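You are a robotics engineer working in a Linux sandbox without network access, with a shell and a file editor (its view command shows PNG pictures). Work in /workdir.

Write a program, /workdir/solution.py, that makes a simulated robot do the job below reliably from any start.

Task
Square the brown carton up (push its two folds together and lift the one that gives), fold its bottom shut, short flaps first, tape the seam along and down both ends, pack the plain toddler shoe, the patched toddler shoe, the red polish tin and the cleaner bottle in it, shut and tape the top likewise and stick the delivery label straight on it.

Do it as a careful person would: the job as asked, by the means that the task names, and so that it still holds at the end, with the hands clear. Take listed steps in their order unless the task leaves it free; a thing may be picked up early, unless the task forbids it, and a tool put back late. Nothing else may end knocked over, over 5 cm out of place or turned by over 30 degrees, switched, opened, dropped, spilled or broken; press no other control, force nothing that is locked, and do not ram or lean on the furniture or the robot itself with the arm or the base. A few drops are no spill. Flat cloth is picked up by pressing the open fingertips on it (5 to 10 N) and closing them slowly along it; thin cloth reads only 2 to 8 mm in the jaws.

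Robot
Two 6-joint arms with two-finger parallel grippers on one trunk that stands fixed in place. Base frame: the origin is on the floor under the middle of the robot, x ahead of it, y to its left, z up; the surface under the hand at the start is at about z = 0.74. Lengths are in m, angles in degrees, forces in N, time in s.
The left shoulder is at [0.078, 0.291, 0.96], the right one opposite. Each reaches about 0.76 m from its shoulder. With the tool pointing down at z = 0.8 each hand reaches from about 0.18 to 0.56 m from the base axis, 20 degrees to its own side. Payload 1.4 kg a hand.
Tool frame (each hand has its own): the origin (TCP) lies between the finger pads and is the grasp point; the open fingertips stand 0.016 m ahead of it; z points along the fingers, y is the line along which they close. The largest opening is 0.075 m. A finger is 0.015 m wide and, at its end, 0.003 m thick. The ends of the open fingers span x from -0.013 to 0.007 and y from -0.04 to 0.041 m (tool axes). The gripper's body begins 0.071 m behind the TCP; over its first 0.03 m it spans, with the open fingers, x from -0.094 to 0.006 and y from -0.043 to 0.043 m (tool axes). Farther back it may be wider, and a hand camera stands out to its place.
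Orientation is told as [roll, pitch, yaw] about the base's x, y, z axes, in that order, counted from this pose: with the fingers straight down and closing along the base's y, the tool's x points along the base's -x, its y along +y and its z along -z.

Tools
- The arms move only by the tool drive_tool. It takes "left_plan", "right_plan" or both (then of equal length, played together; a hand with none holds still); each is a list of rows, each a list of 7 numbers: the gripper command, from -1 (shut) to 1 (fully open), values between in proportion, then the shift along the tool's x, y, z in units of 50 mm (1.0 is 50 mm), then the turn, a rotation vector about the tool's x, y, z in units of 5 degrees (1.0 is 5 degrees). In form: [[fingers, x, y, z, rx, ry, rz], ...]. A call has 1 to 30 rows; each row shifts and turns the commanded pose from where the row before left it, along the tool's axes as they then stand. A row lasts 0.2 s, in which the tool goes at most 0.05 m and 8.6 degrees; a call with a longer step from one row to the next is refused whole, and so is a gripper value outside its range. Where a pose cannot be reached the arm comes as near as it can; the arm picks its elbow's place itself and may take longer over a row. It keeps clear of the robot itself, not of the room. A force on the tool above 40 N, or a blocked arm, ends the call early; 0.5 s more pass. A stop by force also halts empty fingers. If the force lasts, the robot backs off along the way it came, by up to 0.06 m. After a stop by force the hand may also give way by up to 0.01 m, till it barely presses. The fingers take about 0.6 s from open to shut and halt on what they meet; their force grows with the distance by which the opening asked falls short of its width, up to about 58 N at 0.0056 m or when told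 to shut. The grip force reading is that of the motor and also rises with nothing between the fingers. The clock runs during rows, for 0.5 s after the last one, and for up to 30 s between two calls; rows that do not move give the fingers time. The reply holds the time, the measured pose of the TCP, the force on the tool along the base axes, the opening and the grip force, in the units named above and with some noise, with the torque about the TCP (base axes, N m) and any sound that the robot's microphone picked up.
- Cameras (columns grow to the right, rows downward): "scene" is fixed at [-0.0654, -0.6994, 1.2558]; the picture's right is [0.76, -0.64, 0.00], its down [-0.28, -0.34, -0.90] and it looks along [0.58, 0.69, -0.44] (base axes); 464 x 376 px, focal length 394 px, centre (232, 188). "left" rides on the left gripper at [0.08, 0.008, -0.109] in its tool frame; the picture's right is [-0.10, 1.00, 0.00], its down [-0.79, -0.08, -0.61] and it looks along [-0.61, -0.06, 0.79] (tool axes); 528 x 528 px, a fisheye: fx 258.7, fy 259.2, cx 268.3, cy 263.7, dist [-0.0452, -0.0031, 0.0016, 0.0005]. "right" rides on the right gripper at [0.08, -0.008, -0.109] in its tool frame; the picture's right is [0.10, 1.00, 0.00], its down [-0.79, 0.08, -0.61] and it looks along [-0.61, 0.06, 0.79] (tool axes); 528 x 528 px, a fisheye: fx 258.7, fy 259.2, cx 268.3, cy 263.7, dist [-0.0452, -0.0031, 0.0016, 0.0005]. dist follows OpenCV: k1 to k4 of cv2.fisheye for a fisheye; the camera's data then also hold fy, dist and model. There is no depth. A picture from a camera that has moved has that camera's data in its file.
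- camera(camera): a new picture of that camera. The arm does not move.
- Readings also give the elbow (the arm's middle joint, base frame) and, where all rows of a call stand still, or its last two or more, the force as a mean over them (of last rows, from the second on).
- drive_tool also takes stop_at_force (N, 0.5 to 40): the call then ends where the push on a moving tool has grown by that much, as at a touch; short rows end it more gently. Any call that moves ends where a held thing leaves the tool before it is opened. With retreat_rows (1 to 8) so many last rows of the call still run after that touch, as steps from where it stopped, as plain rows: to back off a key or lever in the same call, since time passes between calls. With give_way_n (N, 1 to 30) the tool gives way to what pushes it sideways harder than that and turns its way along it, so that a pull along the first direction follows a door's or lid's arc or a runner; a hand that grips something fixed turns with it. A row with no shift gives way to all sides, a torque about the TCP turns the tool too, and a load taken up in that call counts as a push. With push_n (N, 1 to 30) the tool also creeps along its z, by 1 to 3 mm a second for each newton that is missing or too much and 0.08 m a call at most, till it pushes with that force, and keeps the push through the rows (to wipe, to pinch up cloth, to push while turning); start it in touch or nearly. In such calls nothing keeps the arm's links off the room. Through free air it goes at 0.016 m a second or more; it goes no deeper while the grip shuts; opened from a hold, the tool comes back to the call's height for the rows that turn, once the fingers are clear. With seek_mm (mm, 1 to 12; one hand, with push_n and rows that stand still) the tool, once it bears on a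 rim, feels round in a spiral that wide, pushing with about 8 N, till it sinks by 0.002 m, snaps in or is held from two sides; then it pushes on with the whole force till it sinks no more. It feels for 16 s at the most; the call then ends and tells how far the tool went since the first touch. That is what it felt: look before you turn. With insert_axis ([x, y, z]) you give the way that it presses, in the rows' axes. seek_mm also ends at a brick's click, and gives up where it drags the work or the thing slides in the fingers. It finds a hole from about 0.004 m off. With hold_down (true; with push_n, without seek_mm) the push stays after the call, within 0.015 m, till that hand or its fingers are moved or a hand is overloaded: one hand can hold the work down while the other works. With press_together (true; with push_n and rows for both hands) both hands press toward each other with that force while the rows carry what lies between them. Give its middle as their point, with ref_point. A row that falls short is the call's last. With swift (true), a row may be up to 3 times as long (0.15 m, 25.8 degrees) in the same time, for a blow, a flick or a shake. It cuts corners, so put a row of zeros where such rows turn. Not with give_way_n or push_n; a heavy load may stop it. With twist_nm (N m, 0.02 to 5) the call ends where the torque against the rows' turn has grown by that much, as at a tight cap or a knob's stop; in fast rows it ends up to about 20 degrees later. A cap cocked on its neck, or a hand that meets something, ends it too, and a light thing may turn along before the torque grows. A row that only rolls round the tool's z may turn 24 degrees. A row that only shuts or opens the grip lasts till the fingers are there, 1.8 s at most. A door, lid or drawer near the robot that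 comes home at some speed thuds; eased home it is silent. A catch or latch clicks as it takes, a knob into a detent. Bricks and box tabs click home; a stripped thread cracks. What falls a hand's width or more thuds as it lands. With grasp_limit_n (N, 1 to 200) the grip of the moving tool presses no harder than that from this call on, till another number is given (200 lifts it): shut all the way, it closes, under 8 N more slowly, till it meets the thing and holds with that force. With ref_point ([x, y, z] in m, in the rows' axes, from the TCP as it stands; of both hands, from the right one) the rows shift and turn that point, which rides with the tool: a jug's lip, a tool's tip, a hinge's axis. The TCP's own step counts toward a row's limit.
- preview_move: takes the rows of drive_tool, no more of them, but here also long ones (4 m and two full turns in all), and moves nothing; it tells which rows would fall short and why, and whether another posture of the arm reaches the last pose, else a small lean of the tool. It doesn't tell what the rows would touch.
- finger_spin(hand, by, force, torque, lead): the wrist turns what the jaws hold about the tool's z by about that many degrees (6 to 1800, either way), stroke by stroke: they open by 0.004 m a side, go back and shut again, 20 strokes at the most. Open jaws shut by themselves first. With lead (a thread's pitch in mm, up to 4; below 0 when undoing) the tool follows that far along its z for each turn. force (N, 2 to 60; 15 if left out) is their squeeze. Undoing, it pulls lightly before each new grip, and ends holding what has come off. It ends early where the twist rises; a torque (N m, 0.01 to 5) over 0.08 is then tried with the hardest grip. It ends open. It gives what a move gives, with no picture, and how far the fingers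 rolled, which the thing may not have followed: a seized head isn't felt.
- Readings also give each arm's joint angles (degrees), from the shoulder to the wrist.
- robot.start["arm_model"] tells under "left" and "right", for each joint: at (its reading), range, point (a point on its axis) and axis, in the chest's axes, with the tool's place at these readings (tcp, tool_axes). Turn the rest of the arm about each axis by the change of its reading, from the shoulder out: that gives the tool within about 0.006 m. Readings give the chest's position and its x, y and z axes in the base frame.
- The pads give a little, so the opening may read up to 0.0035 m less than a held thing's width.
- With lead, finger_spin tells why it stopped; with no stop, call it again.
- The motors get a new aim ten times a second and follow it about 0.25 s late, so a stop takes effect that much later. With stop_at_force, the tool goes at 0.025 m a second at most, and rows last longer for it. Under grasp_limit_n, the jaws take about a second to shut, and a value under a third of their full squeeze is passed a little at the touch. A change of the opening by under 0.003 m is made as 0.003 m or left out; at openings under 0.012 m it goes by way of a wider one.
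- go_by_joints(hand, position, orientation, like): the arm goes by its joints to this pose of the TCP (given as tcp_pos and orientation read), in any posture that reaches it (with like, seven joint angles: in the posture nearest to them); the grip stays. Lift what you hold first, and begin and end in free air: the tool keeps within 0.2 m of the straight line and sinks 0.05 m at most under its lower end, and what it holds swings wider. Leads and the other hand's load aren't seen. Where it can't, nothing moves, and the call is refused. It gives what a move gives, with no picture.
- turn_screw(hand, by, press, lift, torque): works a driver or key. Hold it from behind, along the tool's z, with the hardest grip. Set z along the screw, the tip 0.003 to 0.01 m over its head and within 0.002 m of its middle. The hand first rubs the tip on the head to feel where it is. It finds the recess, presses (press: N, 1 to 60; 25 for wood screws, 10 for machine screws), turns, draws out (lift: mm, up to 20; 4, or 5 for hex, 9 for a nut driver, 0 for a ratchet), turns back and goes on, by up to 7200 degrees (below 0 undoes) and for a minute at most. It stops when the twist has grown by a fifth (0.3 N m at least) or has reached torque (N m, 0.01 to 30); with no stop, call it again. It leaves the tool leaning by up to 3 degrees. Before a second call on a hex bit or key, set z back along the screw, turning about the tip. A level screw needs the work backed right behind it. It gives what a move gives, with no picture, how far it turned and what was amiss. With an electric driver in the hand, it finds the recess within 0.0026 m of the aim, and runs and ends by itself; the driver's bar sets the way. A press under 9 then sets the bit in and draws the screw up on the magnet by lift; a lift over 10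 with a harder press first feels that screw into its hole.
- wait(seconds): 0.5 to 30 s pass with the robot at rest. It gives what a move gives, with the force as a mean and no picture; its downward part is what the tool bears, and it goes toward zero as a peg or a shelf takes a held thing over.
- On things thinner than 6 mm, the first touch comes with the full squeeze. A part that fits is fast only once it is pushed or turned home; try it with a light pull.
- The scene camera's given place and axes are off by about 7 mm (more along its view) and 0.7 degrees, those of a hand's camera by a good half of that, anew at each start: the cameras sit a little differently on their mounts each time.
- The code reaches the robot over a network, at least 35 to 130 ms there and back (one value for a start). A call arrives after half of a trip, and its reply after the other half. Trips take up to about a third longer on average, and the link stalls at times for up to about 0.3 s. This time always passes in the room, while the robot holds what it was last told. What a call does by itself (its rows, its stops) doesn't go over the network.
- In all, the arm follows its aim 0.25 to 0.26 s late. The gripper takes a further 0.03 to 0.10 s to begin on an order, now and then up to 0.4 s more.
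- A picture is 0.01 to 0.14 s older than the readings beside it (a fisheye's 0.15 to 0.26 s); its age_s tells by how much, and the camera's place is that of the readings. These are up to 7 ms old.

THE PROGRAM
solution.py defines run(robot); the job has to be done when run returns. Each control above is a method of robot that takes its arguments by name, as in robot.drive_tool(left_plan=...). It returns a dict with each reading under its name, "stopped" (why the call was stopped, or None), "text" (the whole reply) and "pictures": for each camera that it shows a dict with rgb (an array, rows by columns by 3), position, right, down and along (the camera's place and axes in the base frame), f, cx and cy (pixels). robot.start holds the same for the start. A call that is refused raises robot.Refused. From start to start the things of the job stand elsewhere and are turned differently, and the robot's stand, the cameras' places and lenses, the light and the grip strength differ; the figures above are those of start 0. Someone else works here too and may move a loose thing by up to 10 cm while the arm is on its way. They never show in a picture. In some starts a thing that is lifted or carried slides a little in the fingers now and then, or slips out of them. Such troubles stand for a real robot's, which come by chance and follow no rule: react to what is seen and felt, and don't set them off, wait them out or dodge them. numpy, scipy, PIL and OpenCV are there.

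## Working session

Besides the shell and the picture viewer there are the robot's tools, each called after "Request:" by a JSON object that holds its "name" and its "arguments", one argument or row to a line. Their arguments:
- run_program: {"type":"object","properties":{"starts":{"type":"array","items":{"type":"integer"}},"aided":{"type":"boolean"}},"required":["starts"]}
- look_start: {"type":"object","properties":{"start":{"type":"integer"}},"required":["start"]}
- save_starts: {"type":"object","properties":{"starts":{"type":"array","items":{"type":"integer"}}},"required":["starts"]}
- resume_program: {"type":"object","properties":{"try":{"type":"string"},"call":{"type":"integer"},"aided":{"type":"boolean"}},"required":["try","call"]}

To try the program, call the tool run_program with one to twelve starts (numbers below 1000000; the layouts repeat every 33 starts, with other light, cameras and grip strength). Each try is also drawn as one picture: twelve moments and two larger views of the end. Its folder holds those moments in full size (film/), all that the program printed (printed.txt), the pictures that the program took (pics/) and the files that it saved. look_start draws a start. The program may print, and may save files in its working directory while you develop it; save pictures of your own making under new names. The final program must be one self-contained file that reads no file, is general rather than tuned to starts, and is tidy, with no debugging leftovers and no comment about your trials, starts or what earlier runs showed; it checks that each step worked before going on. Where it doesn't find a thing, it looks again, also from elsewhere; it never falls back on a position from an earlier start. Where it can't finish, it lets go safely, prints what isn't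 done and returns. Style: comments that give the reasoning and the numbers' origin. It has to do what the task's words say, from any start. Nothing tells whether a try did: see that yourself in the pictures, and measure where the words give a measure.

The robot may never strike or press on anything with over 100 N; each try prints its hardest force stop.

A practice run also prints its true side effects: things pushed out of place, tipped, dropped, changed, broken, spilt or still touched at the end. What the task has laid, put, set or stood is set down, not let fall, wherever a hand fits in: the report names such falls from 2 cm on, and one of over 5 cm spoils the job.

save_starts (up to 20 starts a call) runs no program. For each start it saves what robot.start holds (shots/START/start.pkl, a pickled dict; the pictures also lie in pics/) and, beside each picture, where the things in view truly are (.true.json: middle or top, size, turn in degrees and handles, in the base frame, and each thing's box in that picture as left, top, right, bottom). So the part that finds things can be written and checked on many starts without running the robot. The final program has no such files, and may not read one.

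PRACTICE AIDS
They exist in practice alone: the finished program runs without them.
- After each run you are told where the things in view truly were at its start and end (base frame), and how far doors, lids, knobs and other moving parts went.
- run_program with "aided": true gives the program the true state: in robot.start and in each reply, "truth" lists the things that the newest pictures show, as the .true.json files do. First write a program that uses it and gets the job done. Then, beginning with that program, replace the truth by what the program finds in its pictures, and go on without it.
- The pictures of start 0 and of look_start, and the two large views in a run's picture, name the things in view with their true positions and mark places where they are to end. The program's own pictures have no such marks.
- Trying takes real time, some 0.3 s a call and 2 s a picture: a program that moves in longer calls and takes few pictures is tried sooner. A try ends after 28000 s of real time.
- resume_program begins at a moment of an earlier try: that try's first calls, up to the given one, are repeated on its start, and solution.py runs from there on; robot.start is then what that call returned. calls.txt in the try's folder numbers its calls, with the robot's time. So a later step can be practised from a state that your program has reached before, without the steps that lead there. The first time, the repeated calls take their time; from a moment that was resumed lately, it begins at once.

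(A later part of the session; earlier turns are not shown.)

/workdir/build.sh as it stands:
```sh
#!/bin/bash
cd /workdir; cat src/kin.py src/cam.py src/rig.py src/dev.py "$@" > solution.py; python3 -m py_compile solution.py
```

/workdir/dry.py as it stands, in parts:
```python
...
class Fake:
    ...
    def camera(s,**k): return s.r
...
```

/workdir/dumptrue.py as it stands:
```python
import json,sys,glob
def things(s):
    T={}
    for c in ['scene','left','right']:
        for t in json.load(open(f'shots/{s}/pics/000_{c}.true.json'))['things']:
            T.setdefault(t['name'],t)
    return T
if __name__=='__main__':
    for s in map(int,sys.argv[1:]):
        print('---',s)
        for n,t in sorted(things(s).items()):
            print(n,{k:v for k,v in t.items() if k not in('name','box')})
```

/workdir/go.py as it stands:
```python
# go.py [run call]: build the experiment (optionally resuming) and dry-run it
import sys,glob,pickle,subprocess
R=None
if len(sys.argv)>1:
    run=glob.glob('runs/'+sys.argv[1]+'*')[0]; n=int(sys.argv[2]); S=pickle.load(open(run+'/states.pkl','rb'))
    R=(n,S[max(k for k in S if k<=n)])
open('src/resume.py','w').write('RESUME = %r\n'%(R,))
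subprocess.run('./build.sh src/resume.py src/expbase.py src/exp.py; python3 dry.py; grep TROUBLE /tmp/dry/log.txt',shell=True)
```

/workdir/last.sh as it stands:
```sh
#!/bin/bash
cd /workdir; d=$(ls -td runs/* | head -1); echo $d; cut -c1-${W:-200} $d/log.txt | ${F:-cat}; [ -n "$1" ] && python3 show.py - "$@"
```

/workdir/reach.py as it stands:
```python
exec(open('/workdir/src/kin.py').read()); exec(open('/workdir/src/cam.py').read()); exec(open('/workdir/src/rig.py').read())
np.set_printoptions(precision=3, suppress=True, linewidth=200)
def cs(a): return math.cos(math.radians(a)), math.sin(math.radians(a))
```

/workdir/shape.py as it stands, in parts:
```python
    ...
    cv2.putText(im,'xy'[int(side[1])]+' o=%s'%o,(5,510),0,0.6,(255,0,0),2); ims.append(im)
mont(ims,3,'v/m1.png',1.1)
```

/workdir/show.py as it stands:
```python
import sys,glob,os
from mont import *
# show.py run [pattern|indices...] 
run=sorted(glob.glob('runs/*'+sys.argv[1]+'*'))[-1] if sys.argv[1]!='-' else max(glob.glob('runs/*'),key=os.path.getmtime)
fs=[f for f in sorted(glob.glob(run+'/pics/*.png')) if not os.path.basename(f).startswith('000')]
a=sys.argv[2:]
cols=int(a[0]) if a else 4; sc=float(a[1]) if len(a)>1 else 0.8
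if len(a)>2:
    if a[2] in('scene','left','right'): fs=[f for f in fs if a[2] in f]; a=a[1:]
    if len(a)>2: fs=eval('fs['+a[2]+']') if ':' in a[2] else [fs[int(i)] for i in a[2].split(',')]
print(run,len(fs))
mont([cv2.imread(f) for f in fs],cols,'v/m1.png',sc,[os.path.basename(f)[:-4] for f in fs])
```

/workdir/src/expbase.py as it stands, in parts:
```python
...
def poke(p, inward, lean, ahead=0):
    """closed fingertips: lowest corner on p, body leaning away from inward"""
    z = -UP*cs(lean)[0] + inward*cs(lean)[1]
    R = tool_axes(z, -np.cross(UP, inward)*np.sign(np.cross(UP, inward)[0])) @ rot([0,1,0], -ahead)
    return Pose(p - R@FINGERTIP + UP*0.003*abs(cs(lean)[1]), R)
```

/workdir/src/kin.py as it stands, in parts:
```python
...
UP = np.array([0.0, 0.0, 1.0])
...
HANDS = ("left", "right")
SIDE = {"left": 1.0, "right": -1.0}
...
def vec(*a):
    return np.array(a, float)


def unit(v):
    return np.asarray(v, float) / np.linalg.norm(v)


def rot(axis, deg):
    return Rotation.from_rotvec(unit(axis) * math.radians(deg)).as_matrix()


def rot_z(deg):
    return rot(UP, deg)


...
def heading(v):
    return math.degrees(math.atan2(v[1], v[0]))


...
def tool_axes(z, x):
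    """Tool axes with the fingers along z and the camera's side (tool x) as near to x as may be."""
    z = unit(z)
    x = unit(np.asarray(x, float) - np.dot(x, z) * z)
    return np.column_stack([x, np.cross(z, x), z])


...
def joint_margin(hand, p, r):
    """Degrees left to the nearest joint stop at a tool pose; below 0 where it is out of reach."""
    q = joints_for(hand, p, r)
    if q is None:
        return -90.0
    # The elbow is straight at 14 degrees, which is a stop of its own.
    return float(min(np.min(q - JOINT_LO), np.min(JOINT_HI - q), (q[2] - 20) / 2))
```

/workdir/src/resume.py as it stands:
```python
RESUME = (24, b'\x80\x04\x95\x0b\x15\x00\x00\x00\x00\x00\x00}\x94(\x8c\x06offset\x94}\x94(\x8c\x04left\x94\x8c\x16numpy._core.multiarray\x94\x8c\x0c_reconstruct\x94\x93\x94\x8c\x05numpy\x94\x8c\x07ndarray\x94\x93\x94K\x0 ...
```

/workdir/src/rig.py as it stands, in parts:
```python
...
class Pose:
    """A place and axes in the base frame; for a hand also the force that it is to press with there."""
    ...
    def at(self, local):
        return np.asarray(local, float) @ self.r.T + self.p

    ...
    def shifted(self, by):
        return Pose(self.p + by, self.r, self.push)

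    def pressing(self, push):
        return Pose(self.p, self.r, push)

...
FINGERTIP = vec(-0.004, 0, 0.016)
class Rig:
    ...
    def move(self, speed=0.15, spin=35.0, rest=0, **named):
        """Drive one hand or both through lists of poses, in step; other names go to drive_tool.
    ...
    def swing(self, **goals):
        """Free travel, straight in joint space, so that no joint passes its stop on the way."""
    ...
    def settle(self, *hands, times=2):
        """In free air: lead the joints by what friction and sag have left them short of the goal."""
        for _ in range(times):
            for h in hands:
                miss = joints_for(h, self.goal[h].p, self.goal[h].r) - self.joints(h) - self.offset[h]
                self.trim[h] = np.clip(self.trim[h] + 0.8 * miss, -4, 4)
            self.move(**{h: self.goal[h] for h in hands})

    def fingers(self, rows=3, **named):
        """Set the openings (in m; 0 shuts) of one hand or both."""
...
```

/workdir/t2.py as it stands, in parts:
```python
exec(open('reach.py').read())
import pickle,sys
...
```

```bash
cd /workdir && W=170 ./last.sh | sed 's/stops so far.*hardest at//'
```

```text
runs/025_start0
#25 t41 R[0.468, -0.247, 0.922] F[-3, -4, 7] o0 e[-2, -15, 8]  lew=88 riw=88 C[0.475, -0.123, 0.743] y-95 t0
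#26 t43 R[0.465, -0.257, 0.923] F[4, 1, 1] o0 e[-1, -6, 0]  lew=85.1 riw=85.1 C[0.473, -0.123, 0.743] y-95 t0
#27 t44 R[0.464, -0.266, 0.929] F[3, 1, 0] o0 e[-1, -3, -2]  lew=80.3 riw=80.3 C[0.473, -0.123, 0.746] y-95 t1
#28 t46 R[0.464, -0.286, 0.944] F[1, 0, -2] o0 e[1, -1, -2]  lew=28.8 riw=28.8 C[0.473, -0.123, 0.742] y-95 t0
#29 t57 L[0.49, 0.0, 0.756] F[0, 3, 2] o0 e[0, 4, 1] R[0.464, -0.286, 0.945] F[1, 0, -1] o0 e[1, -1, -1]  lew=28.8 riw=28.8 C[0.473, -0.123, 0.742] y-95 t0
released after 0 90
#30 t60 R[0.458, -0.4, 0.824] F[5, -3, -1] o0 e[0, -3, -4] 
#31 t64 R[0.468, -0.264, 0.912] F[-5, -4, 3] o0 e[-1, -10, 4]  lew=85.4 riw=85.4 C[0.473, -0.124, 0.743] y-95 t1
#32 t66 R[0.468, -0.238, 0.915] F[-4, -3, -1] o0 e[-2, -6, 1]  lew=94 riw=94 C[0.472, -0.124, 0.744] y-96 t1
#33 t96 L[0.49, 0.0, 0.756] F[0, 2, 3] o0 e[0, 4, 0] R[0.468, -0.238, 0.915] F[-1, -2, 2] o0 e[-1, -6, 1]  lew=94.2 riw=94.2 C[0.472, -0.124, 0.744] y-96 t1
#34 t127 L[0.49, 0.0, 0.756] F[1, 3, 3] o0 e[0, 4, 0] R[0.468, -0.238, 0.914] F[-1, -1, 0] o0 e[-1, -6, 1]  lew=94.3 riw=94.3 C[0.472, -0.124, 0.744] y-96 t1
#35 t129 R[0.465, -0.254, 0.921] F[4, 1, 0] o0 e[-1, -3, -2]  lew=87.8 riw=87.8 C[0.472, -0.124, 0.746] y-96 t1
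#36 t130 R[0.465, -0.266, 0.929] F[4, 1, 0] o0 e[0, -3, -2]  lew=80.9 riw=80.9 C[0.472, -0.124, 0.743] y-96 t0
#37 t132 R[0.464, -0.286, 0.944] F[1, 1, -3] o0 e[0, -2, -2]  lew=39.5 riw=39.5 C[0.472, -0.124, 0.742] y-96 t0
#38 t143 L[0.49, -0.0, 0.756] F[0, 3, 2] o0 e[0, 4, 0] R[0.464, -0.286, 0.945] F[0, 0, -1] o0 e[1, -2, -1]  lew=39.5 riw=39.5 C[0.472, -0.124, 0.742] y-96 t0
released after 60 90
#39 t146 R[0.459, -0.381, 0.855] F[-1, 0, 2] o0 e[0, -3, 0] 
#40 t149 R[0.469, -0.268, 0.915] F[-4, -4, 7] o0 e[-1, -13, 7]  lew=83.3 riw=83.3 C[0.472, -0.124, 0.743] y-96 t1
#41 t152 R[0.467, -0.186, 0.906] F[-7, -8, -1] o0 e[-6, -14, 4]  letf=2.6 lew=121.4 riw=121.4 C[0.464, -0.152, 0.761] y-98 t1
#42 t153 R[0.467, -0.195, 0.913] F[5, 2, 1] o0 e[-2, -5, 1]  letf=1.4 lew=114.9 riw=114.9 C[0.476, -0.146, 0.755] y-96 t5
#43 t155 R[0.467, -0.207, 0.922] F[5, 3, 0] o0 e[-1, -5, 0]  letf=1.3 lew=103.3 riw=103.3 C[0.47, -0.13, 0.742] y-96 t0
#44 t157 R[0.466, -0.223, 0.938] F[2, 1, -1] o0 e[-1, -1, -1]  letf=1.3 lew=56.8 riw=56.8 C[0.47, -0.13, 0.742] y-96 t0
#45 t167 L[0.49, -0.001, 0.756] F[0, 2, 2] o0 e[0, 3, 1] R[0.466, -0.223, 0.939] F[2, 0, 0] o0 e[-1, -1, -1]  letf=1.3 lew=56.7 riw=56.7 C[0.47, -0.13, 0.742] y-96 t0
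released after 0 110
#46 t170 R[0.459, -0.343, 0.89] F[-2, -2, 3] o0 e[-2, -4, 1] 
#47 t173 R[0.466, -0.271, 0.917] F[-5, -4, 8] o0 e[-4, -17, 9]  letf=1.3 lew=81.6 riw=81.6 C[0.47, -0.125, 0.742] y-96 t0
```

```bash
cd /workdir
cat > t3.py <<'E'
exec(open('reach.py').read())
from dumptrue import things
import matplotlib; matplotlib.use('Agg')
E
python3 -c "import matplotlib" 2>&1; cat > t3.py <<'E'
exec(open('reach.py').read())
from dumptrue import things
im=np.full((900,1600,3),255,np.uint8)
def box(c,size,yaw): 
    return np.array([vec(*c[:2])+ (rot_z(yaw)@vec(a*size[0]/2,b*size[1]/2,0))[:2] for a,b in ((1,1),(1,-1),(-1,-1),(-1,1))])
for s in range(33):
    T=things(s); ins=T.get('brown carton inside')
    if not ins: print(s,'none'); continue
    e=vec(*cs(ins['yaw']),0); f=np.cross(UP,e); mid=vec(*ins['top'][:2],0)+.049*f; A=mid-.12*e
    ox,oy=(s%6)*265+130,(s//6)*150+165
    def px(p): return np.int32([[ox-q[1]*170-15,oy-q[0]*190] for q in p])
    cv2.polylines(im,[px(box(mid+.085*e,(.41,.281),ins['yaw']))],True,(0,90,160),1)
    cv2.putText(im,str(s),(ox-125,oy-130),0,.5,(0,0,0))
    for y in (.3,-.3): cv2.circle(im,tuple(px([(0.2,y)])[0]),2,(0,0,0),-1)
    row=[]
    for n,t in T.items():
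        if n.startswith('brown') or 'centre' not in t: continue
        b=box(t['centre'],t['size'],t['yaw']); col=(0,0,255) if 'shoe' in n else (0,150,0) if 'bottle' in n else (200,0,200) if 'tin' in n else (255,0,0) if 'gun' in n else (90,90,90)
        cv2.polylines(im,[px(b)],True,col,1)
        if 'gun' in n: row.append((n,t['centre'],t['yaw']))
    if row: print(s,row)
cv2.imwrite('v/m1.png',im)
E
python3 t3.py
```

```text
Traceback (most recent call last):
  File "<string>", line 1, in <module>
    import matplotlib
ModuleNotFoundError: No module named 'matplotlib'
```

View /workdir/v/m1.png

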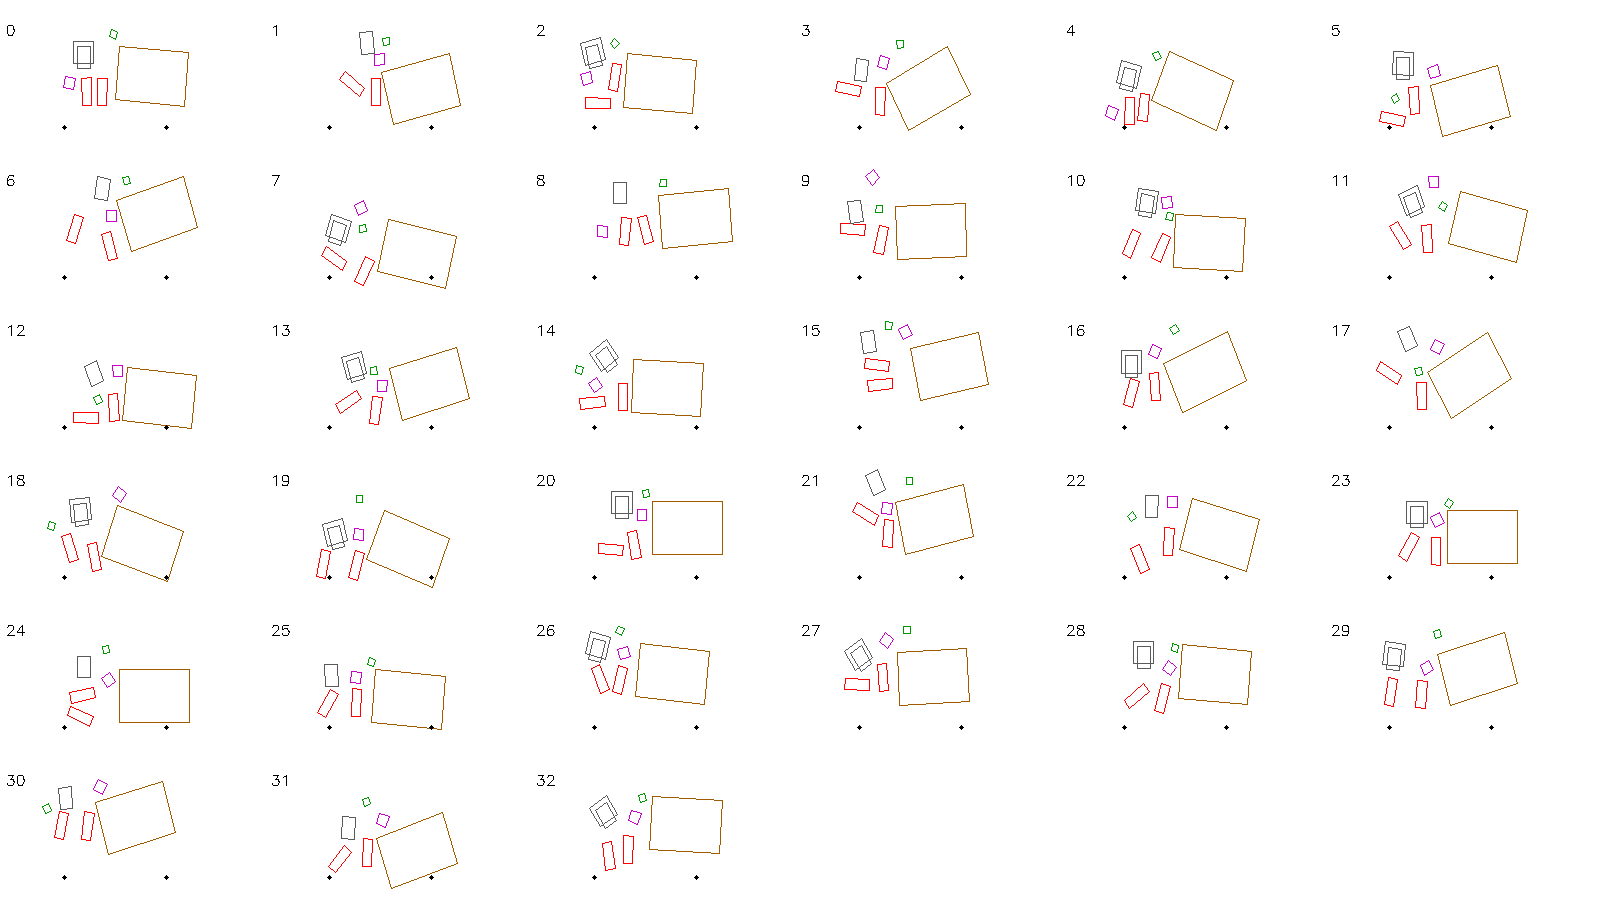

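```bash
cd /workdir && cat > src/exp.py <<'E'
def exp(spy, rig):
    mid = vec(0.470,-0.125,0.74); e = vec(*cs(-96),0)
    def R(th, N, extra=0):
        A, B = mid-0.12*e, mid+0.12*e
        c = B + 0.17*(e*cs(th)[0]+UP*cs(th)[1]); d = unit(c-A); lean = math.degrees(math.asin(d[2]))*0.7
        z = -UP*cs(lean)[0] + e*cs(lean)[1]
        return poke(c + (0.008+extra)*d + z*0.012, -e, -lean, 18).pressing(-N*d)
    by = vec(-0.04,-0.07,0); mid = mid+by
    rig.move(speed=0.05, left=[rig.goal["left"].shifted(0.002*UP), rig.goal["left"].shifted(by+0.002*UP)], right=[rig.goal["right"], R(82, 3)], rest=2)
    rig.move(speed=0.04, right=R(95, 2), rest=2)
    spy.camera(camera="scene")
    rig.move(speed=0.08, left=[rig.goal["left"].shifted(-0.03*e+0.03*UP), rig.goal["left"].shifted(-0.12*e+0.16*UP)])
    for th in (105, 120, 135, 150):
        rig.move(speed=0.04, right=R(th, 1.5), rest=2)
    spy.camera(camera="scene")
    rig.move(speed=0.05, right=[R(th, 0) for th in (140, 125, 110, 95)]+[R(90,0,0.01)], rest=2)
    rig.move(speed=0.03, right=R(90,0,0.04), rest=2)
    spy.camera(camera="scene")
E
python3 go.py 025 47
```

```text
dry ok 9
```

Request:
{"name": "resume_program", "arguments": {
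  "try": "runs/025_start0",
  "call": 47,
  "aided": true
}}

```text
start 0: the program ran to its end; ended at 196 s after 12 calls; force stops 0; side effects: none; picture: runs/026_start0/film.png
truly, at the start (base frame, m): plain toddler shoe middle [0.385, 0.166, 0.761], turned -88.0 degrees; brown carton inside top [0.426, -0.129, 0.828], turned -95.0 degrees; patched toddler shoe middle [0.385, 0.074, 0.761], turned -91.0 degrees; red polish tin middle [0.431, 0.267, 0.752], turned 167.0 degrees; cleaner bottle middle [0.687, 0.007, 0.784], turned 69.0 degrees; delivery label middle [0.565, 0.185, 0.815], turned -90.0 degrees; brown carton left bottom flap middle [0.384, -0.089, 0.749], turned to 0.0 degrees (shut 90.0, open 0.0); brown carton front bottom flap middle [0.377, -0.124, 0.742], turned to 0.0 degrees (shut 90.0, open 0.0); brown carton left wall middle [0.479, -0.098, 0.749], turned to 2.0 degrees (shut 90.0, open 0.0); brown carton back bottom flap middle [0.361, -0.293, 0.752], turned to 0.0 degrees (shut 90.0, open 0.0); brown carton right bottom flap middle [0.362, -0.328, 0.745], turned to -0.0 degrees (shut 90.0, open 0.0); label feeder middle [0.591, 0.185, 0.777], turned -90.0 degrees; brown carton back wall middle [0.459, -0.302, 0.752], turned to 178.0 degrees (shut 90.0, open 0.0); brown carton left top flap middle [0.573, -0.107, 0.749], turned to 0.0 degrees (shut 90.0, open 0.0); brown carton right wall middle [0.456, -0.337, 0.745], turned to 2.0 degrees (shut 90.0, open 0.0); brown carton front top flap middle [0.574, -0.142, 0.742], turned to 0.0 degrees (shut 90.0, open 0.0)
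truly, at the end (base frame, m): brown carton middle [0.433, -0.174, 0.742], turned -97.0 degrees; plain toddler shoe middle [0.385, 0.166, 0.761], turned -88.0 degrees; brown carton inside top [0.383, -0.168, 0.828], turned -97.0 degrees; patched toddler shoe middle [0.385, 0.074, 0.761], turned -91.0 degrees; red polish tin middle [0.431, 0.267, 0.752], turned 167.0 degrees; delivery label middle [0.565, 0.185, 0.815], turned -90.0 degrees; brown carton right wall middle [0.417, -0.302, 0.828], turned to 85.3 degrees (shut 90.0, open 0.0); brown carton left wall middle [0.447, -0.06, 0.829], turned to 85.3 degrees (shut 90.0, open 0.0); brown carton right top flap middle [0.511, -0.313, 0.828], turned to 0.0 degrees (shut 90.0, open 0.0); brown carton right bottom flap middle [0.323, -0.29, 0.828], turned to 0.0 degrees (shut 90.0, open 0.0); brown carton back wall middle [0.431, -0.188, 0.915], turned to 94.7 degrees (shut 90.0, open 0.0); brown carton left top flap middle [0.541, -0.072, 0.828], turned to 1.3 degrees (shut 90.0, open 0.0); brown carton left bottom flap middle [0.352, -0.048, 0.829], turned to 0.0 degrees (shut 90.0, open 0.0); brown carton back top flap middle [0.529, -0.2, 0.915], turned to 0.1 degrees (shut 90.0, open 0.0); brown carton back bottom flap middle [0.333, -0.176, 0.915], turned to 0.0 degrees (shut 90.0, open 0.0); label feeder middle [0.591, 0.185, 0.777], turned -90.0 degrees
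truly, parts that move: brown carton left bottom flap turns from 90 (shut) to 0 (open) degrees: 0 at the start, 0 to 0 on the way, 0 at the end; brown carton front bottom flap turns from 90 (shut) to 0 (open) degrees: 0 at the start, 0 to 0.6 on the way, 0.6 at the end; brown carton left wall turns from 90 (shut) to 0 (open) degrees: 2 at the start, 2 to 135 on the way, 85.3 at the end; brown carton back bottom flap turns from 90 (shut) to 0 (open) degrees: 0 at the start, 0 to 0 on the way, 0 at the end; brown carton right bottom flap turns from 90 (shut) to 0 (open) degrees: -0 at the start, -0 to -0 on the way, 0 at the end; brown carton back wall turns from 90 (shut) to 0 (open) degrees: 178 at the start, 45 to 178 on the way, 94.7 at the end; brown carton left top flap turns from 90 (shut) to 0 (open) degrees: 0 at the start, 0 to 2.6 on the way, 1.3 at the end; brown carton right wall turns from 90 (shut) to 0 (open) degrees: 2 at the start, 2 to 135 on the way, 85.3 at the end
```

```bash
cd /workdir && W=170 ./last.sh 3 1 scene | sed 's/stops so far.*hardest at//'
```

```text
runs/026_start0
#48 t176 L[0.463, -0.063, 0.757] F[4, 10, 8] o0 e[13, 12, 0] R[0.416, -0.336, 0.913] F[4, 0, 2] o0 e[-1, -3, 0]  letf=1.3 lew=80.1 riw=80.1 C[0.44, -0.182, 0.742] y-100 t
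#49 t178 R[0.421, -0.301, 0.916] F[-4, -2, 0] o0 e[1, -6, 2]  letf=1.3 lew=91.7 riw=91.7 C[0.44, -0.182, 0.742] y-100 t0
#50 cam scene  letf=1.3 lew=91.7 riw=91.7 C[0.44, -0.182, 0.742] y-100 t0
#51 t181 L[0.461, 0.048, 0.915] F[0, 0, -1] o0 e[-1, 2, -3]  letf=1.3 lew=91.6 riw=91.6 C[0.433, -0.182, 0.742] y-96 t0
#52 t183 R[0.422, -0.271, 0.912] F[-3, -2, 1] o0 e[0, -5, 2]  letf=1.3 lew=101.2 riw=101.2 C[0.433, -0.18, 0.742] y-97 t0
#53 t185 R[0.424, -0.227, 0.893] F[-3, -3, 1] o0 e[-1, -3, 1]  letf=1.3 lew=116.6 riw=116.6 C[0.433, -0.177, 0.742] y-97 t0
#54 t187 R[0.428, -0.19, 0.866] F[-3, -3, 0] o0 e[-1, -2, 1]  letf=1.3 lew=131.6 riw=131.6 C[0.433, -0.174, 0.742] y-97 t0
#55 t189 R[0.427, -0.188, 0.852] F[1, 0, 22] o0 e[-5, -27, 23]  letf=1.3 lew=135 riw=135 C[0.433, -0.174, 0.742] y-97 t0
#56 cam scene  letf=1.3 lew=135 riw=135 C[0.433, -0.174, 0.742] y-97 t0
#57 t194 R[0.415, -0.326, 0.922] F[3, 1, 0] o0 e[-1, -3, -1]  letf=1.3 lew=85.3 riw=85.3 C[0.433, -0.174, 0.742] y-97 t0
#58 t196 R[0.414, -0.351, 0.94] F[2, 2, -1] o0 e[1, -2, -1]  letf=1.3 lew=85.3 riw=85.3 C[0.433, -0.174, 0.742] y-97 t0
#59 cam scene  letf=1.3 lew=85.3 riw=85.3 C[0.433, -0.174, 0.742] y-97 t0
runs/026_start0 3
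```

View /workdir/v/m1.png

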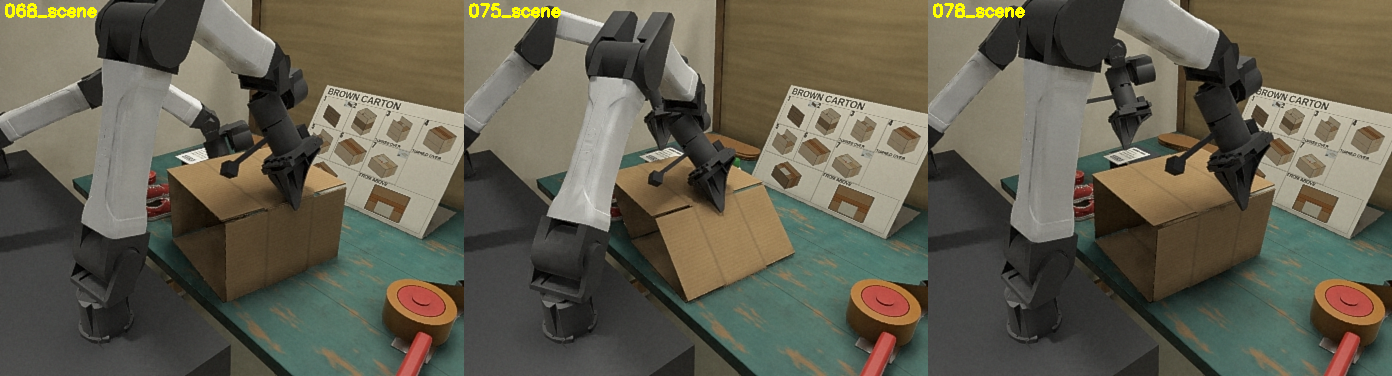

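```bash
cd /workdir
cat >> src/expbase.py <<'E'
def wall_grip(hand, tau, toe, cam):
    """tool axes in the box frame (x forward, y left, z up): tau off the wall normal, toe below the horizontal"""
    n = vec(0,-SIDE[hand],0); t = vec(cs(toe)[0],0,-cs(toe)[1])
    return tool_axes(n*cs(tau)[0]+t*cs(tau)[1], n*cam)
E
cat > t1.py <<'E'
exec(open('reach.py').read()); RESUME=None; exec(open('src/expbase.py').read())
for c,yaw in (((.42,-.17),0),((.38,-.15),0),((.40,-.15),15)):
  print(c,yaw)
  for hand in HANDS:
    out=[]
    for cam in (1,-1):
      for tau in (25,35,45,55):
        for toe in (-10,0,10,20,30,40):
          m=[]
          for a,z in ((0,.85),(20,.88),(45,.92),(70,.92),(90,.90),(90,.80)):
            Bx=Pose((*c,z),rot_z(yaw)@rot([0,1,0],a)); R=wall_grip(hand,tau,toe,cam)
            P=Bx@Pose(vec(0,.124*SIDE[hand],0)-R@FINGERTIP,R)
            m.append(round(joint_margin(hand,P.p,P.r)))
          out.append((min(m),cam,tau,toe,m))
    for o in sorted(out)[::-1][:5]: print(' ',hand,o)
E
python3 t1.py
```

```text
(0.42, -0.17) 0
  left (22, -1, 35, 30, [22, 45, 44, 33, 23, 27])
  left (18, -1, 25, 40, [26, 47, 38, 27, 18, 18])
  left (16, -1, 35, 40, [35, 51, 40, 28, 16, 20])
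  left (15, -1, 25, 30, [15, 43, 42, 31, 23, 23])
  left (13, -1, 45, 20, [13, 42, 45, 32, 21, 27])
  right (3, 1, 45, 10, [14, 22, 34, 20, 3, 19])
  right (1, 1, 55, 10, [1, 31, 42, 25, 6, 23])
  right (-2, 1, 35, 10, [5, 15, 27, 12, -2, 13])
  right (-6, 1, 55, 20, [26, 35, 43, 14, -6, 11])
  right (-6, -1, 45, 10, [-6, 3, 1, 5, 0, 10])
(0.38, -0.15) 0
  left (24, -1, 35, 40, [28, 40, 46, 34, 24, 24])
  left (23, -1, 45, 30, [23, 38, 46, 34, 24, 29])
  left (18, -1, 25, 40, [19, 36, 38, 27, 18, 18])
  left (15, -1, 55, 20, [15, 38, 47, 34, 23, 30])
  left (14, -1, 35, 30, [14, 34, 50, 39, 29, 29])
  right (10, 1, 45, 10, [10, 22, 34, 25, 10, 27])
  right (5, 1, 35, 10, [5, 15, 27, 18, 6, 22])
  right (2, 1, 55, 20, [15, 27, 46, 19, 2, 20])
  right (1, 1, 45, 20, [17, 26, 38, 15, 1, 17])
  right (0, 1, 25, 10, [4, 12, 19, 8, 0, 14])
(0.4, -0.15) 15
  left (32, -1, 45, 40, [34, 44, 46, 39, 32, 32])
  left (29, -1, 55, 30, [39, 48, 44, 35, 29, 34])
  left (29, -1, 45, 30, [29, 39, 49, 42, 37, 40])
  left (28, -1, 35, 40, [28, 36, 52, 43, 29, 29])
  left (27, -1, 55, 20, [27, 44, 47, 39, 33, 38])
  right (-5, 1, 55, 10, [15, 25, 40, 13, -5, 11])
  right (-6, -1, 55, 10, [4, -4, -5, 0, -6, 6])
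  right (-9, 1, 45, 0, [-9, 12, 28, 14, -1, 15])
  right (-11, 1, 45, 10, [6, 19, 28, 5, -11, 4])
  right (-16, 1, 55, 0, [-16, 19, 34, 25, 6, 23])
```

```bash
cd /workdir && cat >> src/expbase.py <<'E'
GRIPS = {"left": (35, 28, -1), "right": (45, 10, 1)}
def on_wall(hand, box, at, gap=0.0, N=0.0, grips=GRIPS):
    tau, toe, cam = grips[hand]; R = wall_grip(hand, tau, toe, cam)
    corner = vec(0.001 if cam > 0 else -0.008, 0, 0.016)
    return (box @ Pose(vec(at[0], (0.124+gap)*SIDE[hand], at[1]) - R@corner, R)).pressing(-N*SIDE[hand]*box.r[:,1])
def quarter(spy, rig, box, at, c1, yaw1, half, N=6):
    """box: level frame at the walls' middle; half: (forward, down) extents"""
    rig.fingers(left=0.06, right=0.06)
    rig.swing(**{h: on_wall(h, box, at, 0.04).shifted(0.10*UP) for h in HANDS})
    rig.move(speed=0.1, **{h: on_wall(h, box, at, 0.025) for h in HANDS}); rig.settle(*HANDS, times=1)
    rig.move(speed=0.03, rest=2, **{h: [on_wall(h, box, at), on_wall(h, box, at, 0, N)] for h in HANDS})
    spy.camera(camera="scene")
    yaw0 = heading(box.r[:,0]); path = []
    for s, lift in [(0, 0.015)]+[(s, 0.015) for s in np.linspace(0, 1, 10)[1:]]+[(1, 0.0)]:
        a = 90*s; p = box.p + (vec(*c1, 0)-box.p)*s
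        p[2] = 0.74 + half[0]*cs(a)[1] + half[1]*cs(a)[0] + lift
        path.append(Pose(p, rot_z(yaw0+(yaw1-yaw0)*s) @ rot([0,1,0], a)))
    for part in (path[:6], path[6:11], path[11:]):
        rig.move(speed=0.06, spin=25, rest=2, **{h: [on_wall(h, b, at, 0, N) for b in part] for h in HANDS})
        spy.camera(camera="scene")
    rig.move(speed=0.04, **{h: [on_wall(h, path[-1], at), on_wall(h, path[-1], at, 0.04)] for h in HANDS})
    spy.camera(camera="scene")
E
cat > src/exp.py <<'E'
def exp(spy, rig):
    box = Pose((0.432,-0.181,0.829), rot_z(-7))
    rig.move(right=rig.goal["right"].shifted(vec(0,-0.03,0.02)))
    quarter(spy, rig, box, (0, 0.02), (0.38,-0.16), -8, (0.1405, 0.089))
E
python3 go.py 026 59
```

```text
dry ok 10
```

Request:
{"name": "resume_program", "arguments": {
  "try": "runs/026_start0",
  "call": 59,
  "aided": true
}}

```text
start 0: the program ran to its end; ended at 219 s after 15 calls; force stops 0; side effects: parcel back is still touched; picture: runs/027_start0/film.png
truly, at the start (base frame, m): plain toddler shoe middle [0.385, 0.166, 0.761], turned -88.0 degrees; brown carton inside top [0.426, -0.129, 0.828], turned -95.0 degrees; patched toddler shoe middle [0.385, 0.074, 0.761], turned -91.0 degrees; red polish tin middle [0.431, 0.267, 0.752], turned 167.0 degrees; cleaner bottle middle [0.687, 0.007, 0.784], turned 69.0 degrees; delivery label middle [0.565, 0.185, 0.815], turned -90.0 degrees; brown carton left bottom flap middle [0.384, -0.089, 0.749], turned to 0.0 degrees (shut 90.0, open 0.0); brown carton front bottom flap middle [0.377, -0.124, 0.742], turned to 0.0 degrees (shut 90.0, open 0.0); brown carton left wall middle [0.479, -0.098, 0.749], turned to 2.0 degrees (shut 90.0, open 0.0); brown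 carton back bottom flap middle [0.361, -0.293, 0.752], turned to 0.0 degrees (shut 90.0, open 0.0); brown carton right bottom flap middle [0.362, -0.328, 0.745], turned to -0.0 degrees (shut 90.0, open 0.0); label feeder middle [0.591, 0.185, 0.777], turned -90.0 degrees; brown carton back wall middle [0.459, -0.302, 0.752], turned to 178.0 degrees (shut 90.0, open 0.0); brown carton left top flap middle [0.573, -0.107, 0.749], turned to 0.0 degrees (shut 90.0, open 0.0); brown carton right wall middle [0.456, -0.337, 0.745], turned to 2.0 degrees (shut 90.0, open 0.0); brown carton front top flap middle [0.574, -0.142, 0.742], turned to 0.0 degrees (shut 90.0, open 0.0)
truly, at the end (base frame, m): brown carton middle [0.424, -0.119, 0.742], turned -97.0 degrees; plain toddler shoe middle [0.385, 0.166, 0.761], turned -88.0 degrees; brown carton inside top [0.375, -0.113, 0.828], turned -97.0 degrees; patched toddler shoe middle [0.385, 0.074, 0.761], turned -91.0 degrees; red polish tin middle [0.431, 0.267, 0.752], turned 167.0 degrees; cleaner bottle middle [0.687, 0.007, 0.784], turned 69.0 degrees; delivery label middle [0.565, 0.185, 0.815], turned -90.0 degrees; brown carton right wall middle [0.402, -0.298, 0.803], turned to 45.6 degrees (shut 90.0, open 0.0); brown carton back wall middle [0.41, -0.237, 0.867], turned to 134.4 degrees (shut 90.0, open 0.0); brown carton left wall middle [0.432, -0.057, 0.806], turned to 45.6 degrees (shut 90.0, open 0.0); brown carton right bottom flap middle [0.308, -0.287, 0.803], turned to 0.0 degrees (shut 90.0, open 0.0); brown carton back bottom flap middle [0.312, -0.225, 0.867], turned to 0.1 degrees (shut 90.0, open 0.0); brown carton left bottom flap middle [0.337, -0.046, 0.806], turned to 0.0 degrees (shut 90.0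, open 0.0); brown carton right top flap middle [0.497, -0.309, 0.803], turned to 0.0 degrees (shut 90.0, open 0.0); brown carton left top flap middle [0.526, -0.069, 0.805], turned to 1.2 degrees (shut 90.0, open 0.0); brown carton back top flap middle [0.508, -0.248, 0.867], turned to 0.1 degrees (shut 90.0, open 0.0)
truly, parts that move: brown carton left bottom flap turns from 90 (shut) to 0 (open) degrees: 0 at the start, 0 to 0 on the way, 0 at the end; brown carton front bottom flap turns from 90 (shut) to 0 (open) degrees: 0 at the start, 0 to 0.7 on the way, 0.7 at the end; brown carton left wall turns from 90 (shut) to 0 (open) degrees: 2 at the start, 2 to 135 on the way, 45.6 at the end; brown carton back bottom flap turns from 90 (shut) to 0 (open) degrees: 0 at the start, 0 to 0.1 on the way, 0.1 at the end; brown carton right bottom flap turns from 90 (shut) to 0 (open) degrees: -0 at the start, -0 to -0 on the way, 0 at the end; brown carton back wall turns from 90 (shut) to 0 (open) degrees: 178 at the start, 45 to 178 on the way, 134.4 at the end; brown carton left top flap turns from 90 (shut) to 0 (open) degrees: 0 at the start, 0 to 1.3 on the way, 1.2 at the end; brown carton right wall turns from 90 (shut) to 0 (open) degrees: 2 at the start, 2 to 135 on the way, 45.6 at the end
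```

```bash
cd /workdir && W=200 ./last.sh 3 1 scene | sed 's/stops so far.*hardest at//'
```

```text
runs/027_start0
#60 t197 R[0.413, -0.382, 0.96] F[2, 1, 0] o0 e[-1, -2, -1]  letf=1.3 lew=85.3 riw=85.3 C[0.433, -0.174, 0.742] y-97 t0
#61 t199 L[0.46, 0.047, 0.917] F[6, -2, 0] o60 e[-1, 1, -1] R[0.413, -0.382, 0.96] F[2, 1, 0] o60 e[-1, -2, -1]  letf=1.3 lew=85.3 riw=85.3 C[0.433, -0.174, 0.742] y-97 t0
#62 t203 L[0.453, 0.001, 0.953] F[3, -1, -1] o60 e[-2, 0, -4] R[0.4, -0.356, 0.96] F[1, 2, -2] o60 e[0, -1, 2]  letf=1.3 lew=85.3 riw=85.3 C[0.433, -0.174, 0.742] y-97 t0
#63 t205 L[0.453, -0.012, 0.856] F[-2, 2, 3] o60 e[-1, 2, 0] R[0.4, -0.34, 0.856] F[-2, 1, 2] o60 e[-2, -1, -1]  letf=1.3 lew=85.3 riw=85.3 C[0.433, -0.174, 0.742] y-97 t0
#64 t206 L[0.454, -0.015, 0.857] F[-1, 2, 2] o60 e[-1, 2, 0] R[0.401, -0.34, 0.856] F[-2, -1, 2] o60 e[-2, -1, -1]  letf=1.3 lew=85.3 riw=85.3 C[0.433, -0.174, 0.742] y-97 t0
#65 t208 L[0.451, -0.043, 0.858] F[0, 6, 1] o60 e[7, 9, -5] R[0.405, -0.315, 0.858] F[-2, -5, -1] o60 e[5, -8, -1]  letf=1.3 lew=89.8 riw=89.7 C[0.433, -0.175, 0.742] y-97 t0
#66 cam scene  letf=1.3 lew=89.7 riw=89.7 C[0.433, -0.175, 0.742] y-97 t0
#67 t212 L[0.441, -0.043, 0.946] F[-4, 2, 0] o60 e[1, 1, -1] R[0.398, -0.303, 0.949] F[-2, 1, 0] o60 e[0, -3, -3]  letf=1.3 lew=83.2 riw=83.2 C[0.422, -0.145, 0.742] y-97 t0
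#68 cam scene  letf=1.3 lew=83.2 riw=83.2 C[0.422, -0.145, 0.742] y-97 t0
#69 t215 L[0.426, -0.032, 0.888] F[-3, 1, 1] o60 e[-1, 2, 0] R[0.393, -0.294, 0.901] F[-1, -1, 2] o60 e[2, -1, 3]  letf=1.3 lew=50.4 riw=50.4 C[0.424, -0.121, 0.742] y-97 t0
#70 cam scene  letf=1.3 lew=50.4 riw=50.4 C[0.424, -0.121, 0.742] y-97 t0
#71 t216 L[0.426, -0.032, 0.888] F[-2, 0, 2] o60 e[-1, 2, 0] R[0.393, -0.294, 0.901] F[0, -1, 4] o60 e[2, -1, 3]  letf=1.3 lew=50.4 riw=50.4 C[0.424, -0.121, 0.742] y-97 t0
#72 cam scene  letf=1.3 lew=50.4 riw=50.4 C[0.424, -0.121, 0.742] y-97 t0
#73 t219 L[0.432, 0.015, 0.881] F[-3, 0, -1] o60 e[0, 0, -1] R[0.389, -0.34, 0.891] F[-3, 3, 1] o60 e[3, -1, 0]  letf=1.2 lew=45.6 riw=45.6 C[0.424, -0.119, 0.742] y-97 t0
#74 cam scene  letf=1.2 lew=45.6 riw=45.6 C[0.424, -0.119, 0.742] y-97 t0
runs/027_start0 6
```

View /workdir/v/m1.png

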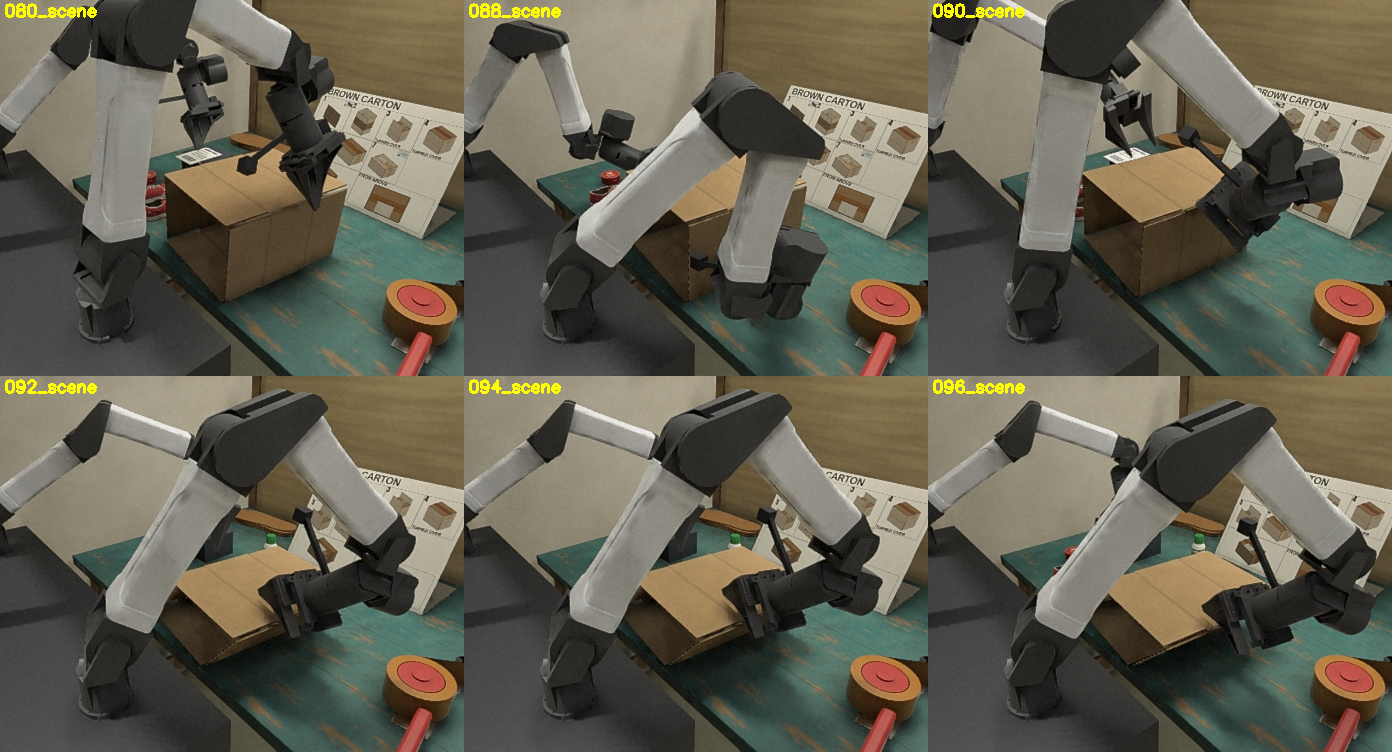

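```bash
cd /workdir && cat > src/exp.py <<'E'
def exp(spy, rig):
    box = Pose((0.432,-0.181,0.829), rot_z(-7)); at=(0,0.02); half=(0.1405, 0.089)
    N = 12
    for a, lift in ((0,0),(0,0.008),(0,0.02),(10,0.015),(25,0.015),(45,0.015),(70,0.015),(90,0.015),(90,0.0)):
        s = a/90; p = box.p+(vec(0.38,-0.16,0)-box.p)*s; p[2] = 0.74 + half[0]*cs(a)[1] + half[1]*cs(a)[0] + lift
        b = Pose(p, rot_z(-7)@rot([0,1,0],a))
        rig.move(speed=0.05, spin=20, rest=2, **{h: on_wall(h, b, at, 0, N) for h in HANDS})
        if a in (25,70): spy.camera(camera="scene")
    spy.camera(camera="scene")
    rig.move(speed=0.04, **{h: [on_wall(h, b, at), on_wall(h, b, at, 0.04)] for h in HANDS})
    spy.camera(camera="scene")
E
python3 go.py 027 66
```

```text
dry ok 10
```

Request:
{"name": "resume_program", "arguments": {
  "try": "runs/027_start0",
  "call": 66,
  "aided": true
}}

```text
start 0: the program ran to its end; ended at 228 s after 14 calls; force stops 0; side effects: parcel back is still touched; picture: runs/028_start0/film.png
truly, at the start (base frame, m): plain toddler shoe middle [0.385, 0.166, 0.761], turned -88.0 degrees; brown carton inside top [0.426, -0.129, 0.828], turned -95.0 degrees; patched toddler shoe middle [0.385, 0.074, 0.761], turned -91.0 degrees; red polish tin middle [0.431, 0.267, 0.752], turned 167.0 degrees; cleaner bottle middle [0.687, 0.007, 0.784], turned 69.0 degrees; delivery label middle [0.565, 0.185, 0.815], turned -90.0 degrees; brown carton left bottom flap middle [0.384, -0.089, 0.749], turned to 0.0 degrees (shut 90.0, open 0.0); brown carton front bottom flap middle [0.377, -0.124, 0.742], turned to 0.0 degrees (shut 90.0, open 0.0); brown carton left wall middle [0.479, -0.098, 0.749], turned to 2.0 degrees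 (shut 90.0, open 0.0); brown carton back bottom flap middle [0.361, -0.293, 0.752], turned to 0.0 degrees (shut 90.0, open 0.0); brown carton right bottom flap middle [0.362, -0.328, 0.745], turned to -0.0 degrees (shut 90.0, open 0.0); label feeder middle [0.591, 0.185, 0.777], turned -90.0 degrees; brown carton back wall middle [0.459, -0.302, 0.752], turned to 178.0 degrees (shut 90.0, open 0.0); brown carton left top flap middle [0.573, -0.107, 0.749], turned to 0.0 degrees (shut 90.0, open 0.0); brown carton right wall middle [0.456, -0.337, 0.745], turned to 2.0 degrees (shut 90.0, open 0.0); brown carton front top flap middle [0.574, -0.142, 0.742], turned to 0.0 degrees (shut 90.0, open 0.0)
truly, at the end (base frame, m): brown carton middle [0.425, -0.095, 0.742], turned -97.0 degrees; plain toddler shoe middle [0.385, 0.166, 0.761], turned -88.0 degrees; brown carton inside top [0.375, -0.088, 0.828], turned -97.0 degrees; patched toddler shoe middle [0.385, 0.074, 0.761], turned -91.0 degrees; red polish tin middle [0.431, 0.267, 0.752], turned 167.0 degrees; cleaner bottle middle [0.687, 0.007, 0.784], turned 69.0 degrees; delivery label middle [0.565, 0.185, 0.815], turned -90.0 degrees; brown carton left wall middle [0.433, -0.033, 0.806], turned to 45.8 degrees (shut 90.0, open 0.0); brown carton right wall middle [0.401, -0.274, 0.803], turned to 45.8 degrees (shut 90.0, open 0.0); brown carton back wall middle [0.409, -0.212, 0.868], turned to 134.2 degrees (shut 90.0, open 0.0); brown carton left bottom flap middle [0.338, -0.021, 0.806], turned to -0.0 degrees (shut 90.0, open 0.0); brown carton left top flap middle [0.527, -0.046, 0.805], turned to 1.3 degrees (shut 90.0, open 0.0); brown carton right bottom flap middle [0.307, -0.261, 0.803], turned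 to 0.0 degrees (shut 90.0, open 0.0); brown carton right top flap middle [0.496, -0.286, 0.803], turned to -0.0 degrees (shut 90.0, open 0.0); brown carton back bottom flap middle [0.311, -0.199, 0.867], turned to 0.2 degrees (shut 90.0, open 0.0); brown carton back top flap middle [0.507, -0.225, 0.867], turned to 0.3 degrees (shut 90.0, open 0.0)
truly, parts that move: brown carton left bottom flap turns from 90 (shut) to 0 (open) degrees: 0 at the start, 0 to 0 on the way, -0 at the end; brown carton front bottom flap turns from 90 (shut) to 0 (open) degrees: 0 at the start, 0 to 0.6 on the way, 0.4 at the end; brown carton left wall turns from 90 (shut) to 0 (open) degrees: 2 at the start, 2 to 89.9 on the way, 45.8 at the end; brown carton back bottom flap turns from 90 (shut) to 0 (open) degrees: 0 at the start, 0 to 0.2 on the way, 0.2 at the end; brown carton right bottom flap turns from 90 (shut) to 0 (open) degrees: -0 at the start, -0 to -0 on the way, 0 at the end; brown carton back wall turns from 90 (shut) to 0 (open) degrees: 178 at the start, 90.1 to 178 on the way, 134.2 at the end; brown carton left top flap turns from 90 (shut) to 0 (open) degrees: 0 at the start, 0 to 1.3 on the way, 1.3 at the end; brown carton right wall turns from 90 (shut) to 0 (open) degrees: 2 at the start, 2 to 89.9 on the way, 45.8 at the end
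```

```bash
cd /workdir && W=200 ./last.sh 4 0.9 scene 1:9 | sed 's/stops so far.*hardest at//; s/letf=1.[0-9]//; s/riw=[0-9.]*//'
```

```text
runs/028_start0
#67 t210 L[0.45, -0.044, 0.858] F[1, 12, 2] o60 e[15, 17, -10] R[0.406, -0.314, 0.857] F[-2, -12, -2] o60 e[10, -12, -2]   lew=89.9  C[0.434, -0.175, 0.742] y-97 t0
#68 t212 L[0.45, -0.043, 0.863] F[4, 9, -3] o60 e[14, 18, -13] R[0.404, -0.313, 0.865] F[-1, -10, -5] o60 e[9, -12, -3]   lew=88.8  C[0.432, -0.174, 0.747] y-97 t1
#69 t213 L[0.448, -0.042, 0.875] F[4, 8, -5] o60 e[13, 19, -13] R[0.404, -0.313, 0.876] F[0, -8, -3] o60 e[9, -12, -4]   lew=88.9  C[0.431, -0.173, 0.759] y-97 t1
#70 t214 L[0.45, -0.043, 0.897] F[1, 8, -3] o60 e[14, 17, -12] R[0.403, -0.311, 0.899] F[-1, -9, -1] o60 e[7, -11, -3]  frtf=2.2  lew=80.5  C[0.426, -0.172, 0.763] y-97 t9
#71 t216 L[0.437, -0.056, 0.934] F[-1, 1, -3] o60 e[0, 2, -3] R[0.397, -0.301, 0.931] F[0, -1, -3] o60 e[1, -3, -2]  frtf=1.1  lew=59.5  C[0.433, -0.162, 0.791] y-91 t24
#72 cam scene   lew=59.5  C[0.433, -0.162, 0.791] y-91 t24
#73 t218 L[0.437, -0.054, 0.956] F[-4, 2, 0] o60 e[0, 0, 1] R[0.396, -0.297, 0.955] F[-2, 1, -1] o60 e[-1, -2, 0]   lew=78.9  C[0.422, -0.128, 0.742] y-98 t0
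#74 t221 L[0.434, -0.048, 0.943] F[0, 0, 1] o60 e[1, 1, 0] R[0.396, -0.292, 0.951] F[-3, 1, 1] o60 e[0, -1, 1]   lew=78.9  C[0.422, -0.128, 0.742] y-98 t0
#75 cam scene   lew=78.9  C[0.422, -0.128, 0.742] y-98 t0
#76 t223 L[0.424, -0.041, 0.909] F[-7, 2, 0] o60 e[0, 1, 0] R[0.395, -0.288, 0.925] F[-2, 0, 5] o60 e[1, -1, 6]   lew=66.3  C[0.422, -0.128, 0.742] y-98 t0
#77 t225 L[0.424, -0.042, 0.894] F[0, 0, 1] o60 e[0, 1, 1] R[0.394, -0.287, 0.909] F[-1, -2, 3] o60 e[0, 0, 5]   lew=54.8  C[0.425, -0.098, 0.742] y-98 t0
#78 cam scene   lew=54.8  C[0.425, -0.098, 0.742] y-98 t0
#79 t228 L[0.429, 0.016, 0.883] F[-2, -1, -2] o60 e[0, 0, 1] R[0.391, -0.339, 0.892] F[-3, 2, 0] o60 e[2, -1, 1]   lew=45.8  C[0.425, -0.095, 0.742] y-97 t0
#80 cam scene   lew=45.8  C[0.425, -0.095, 0.742] y-97 t0
runs/028_start0 4
```

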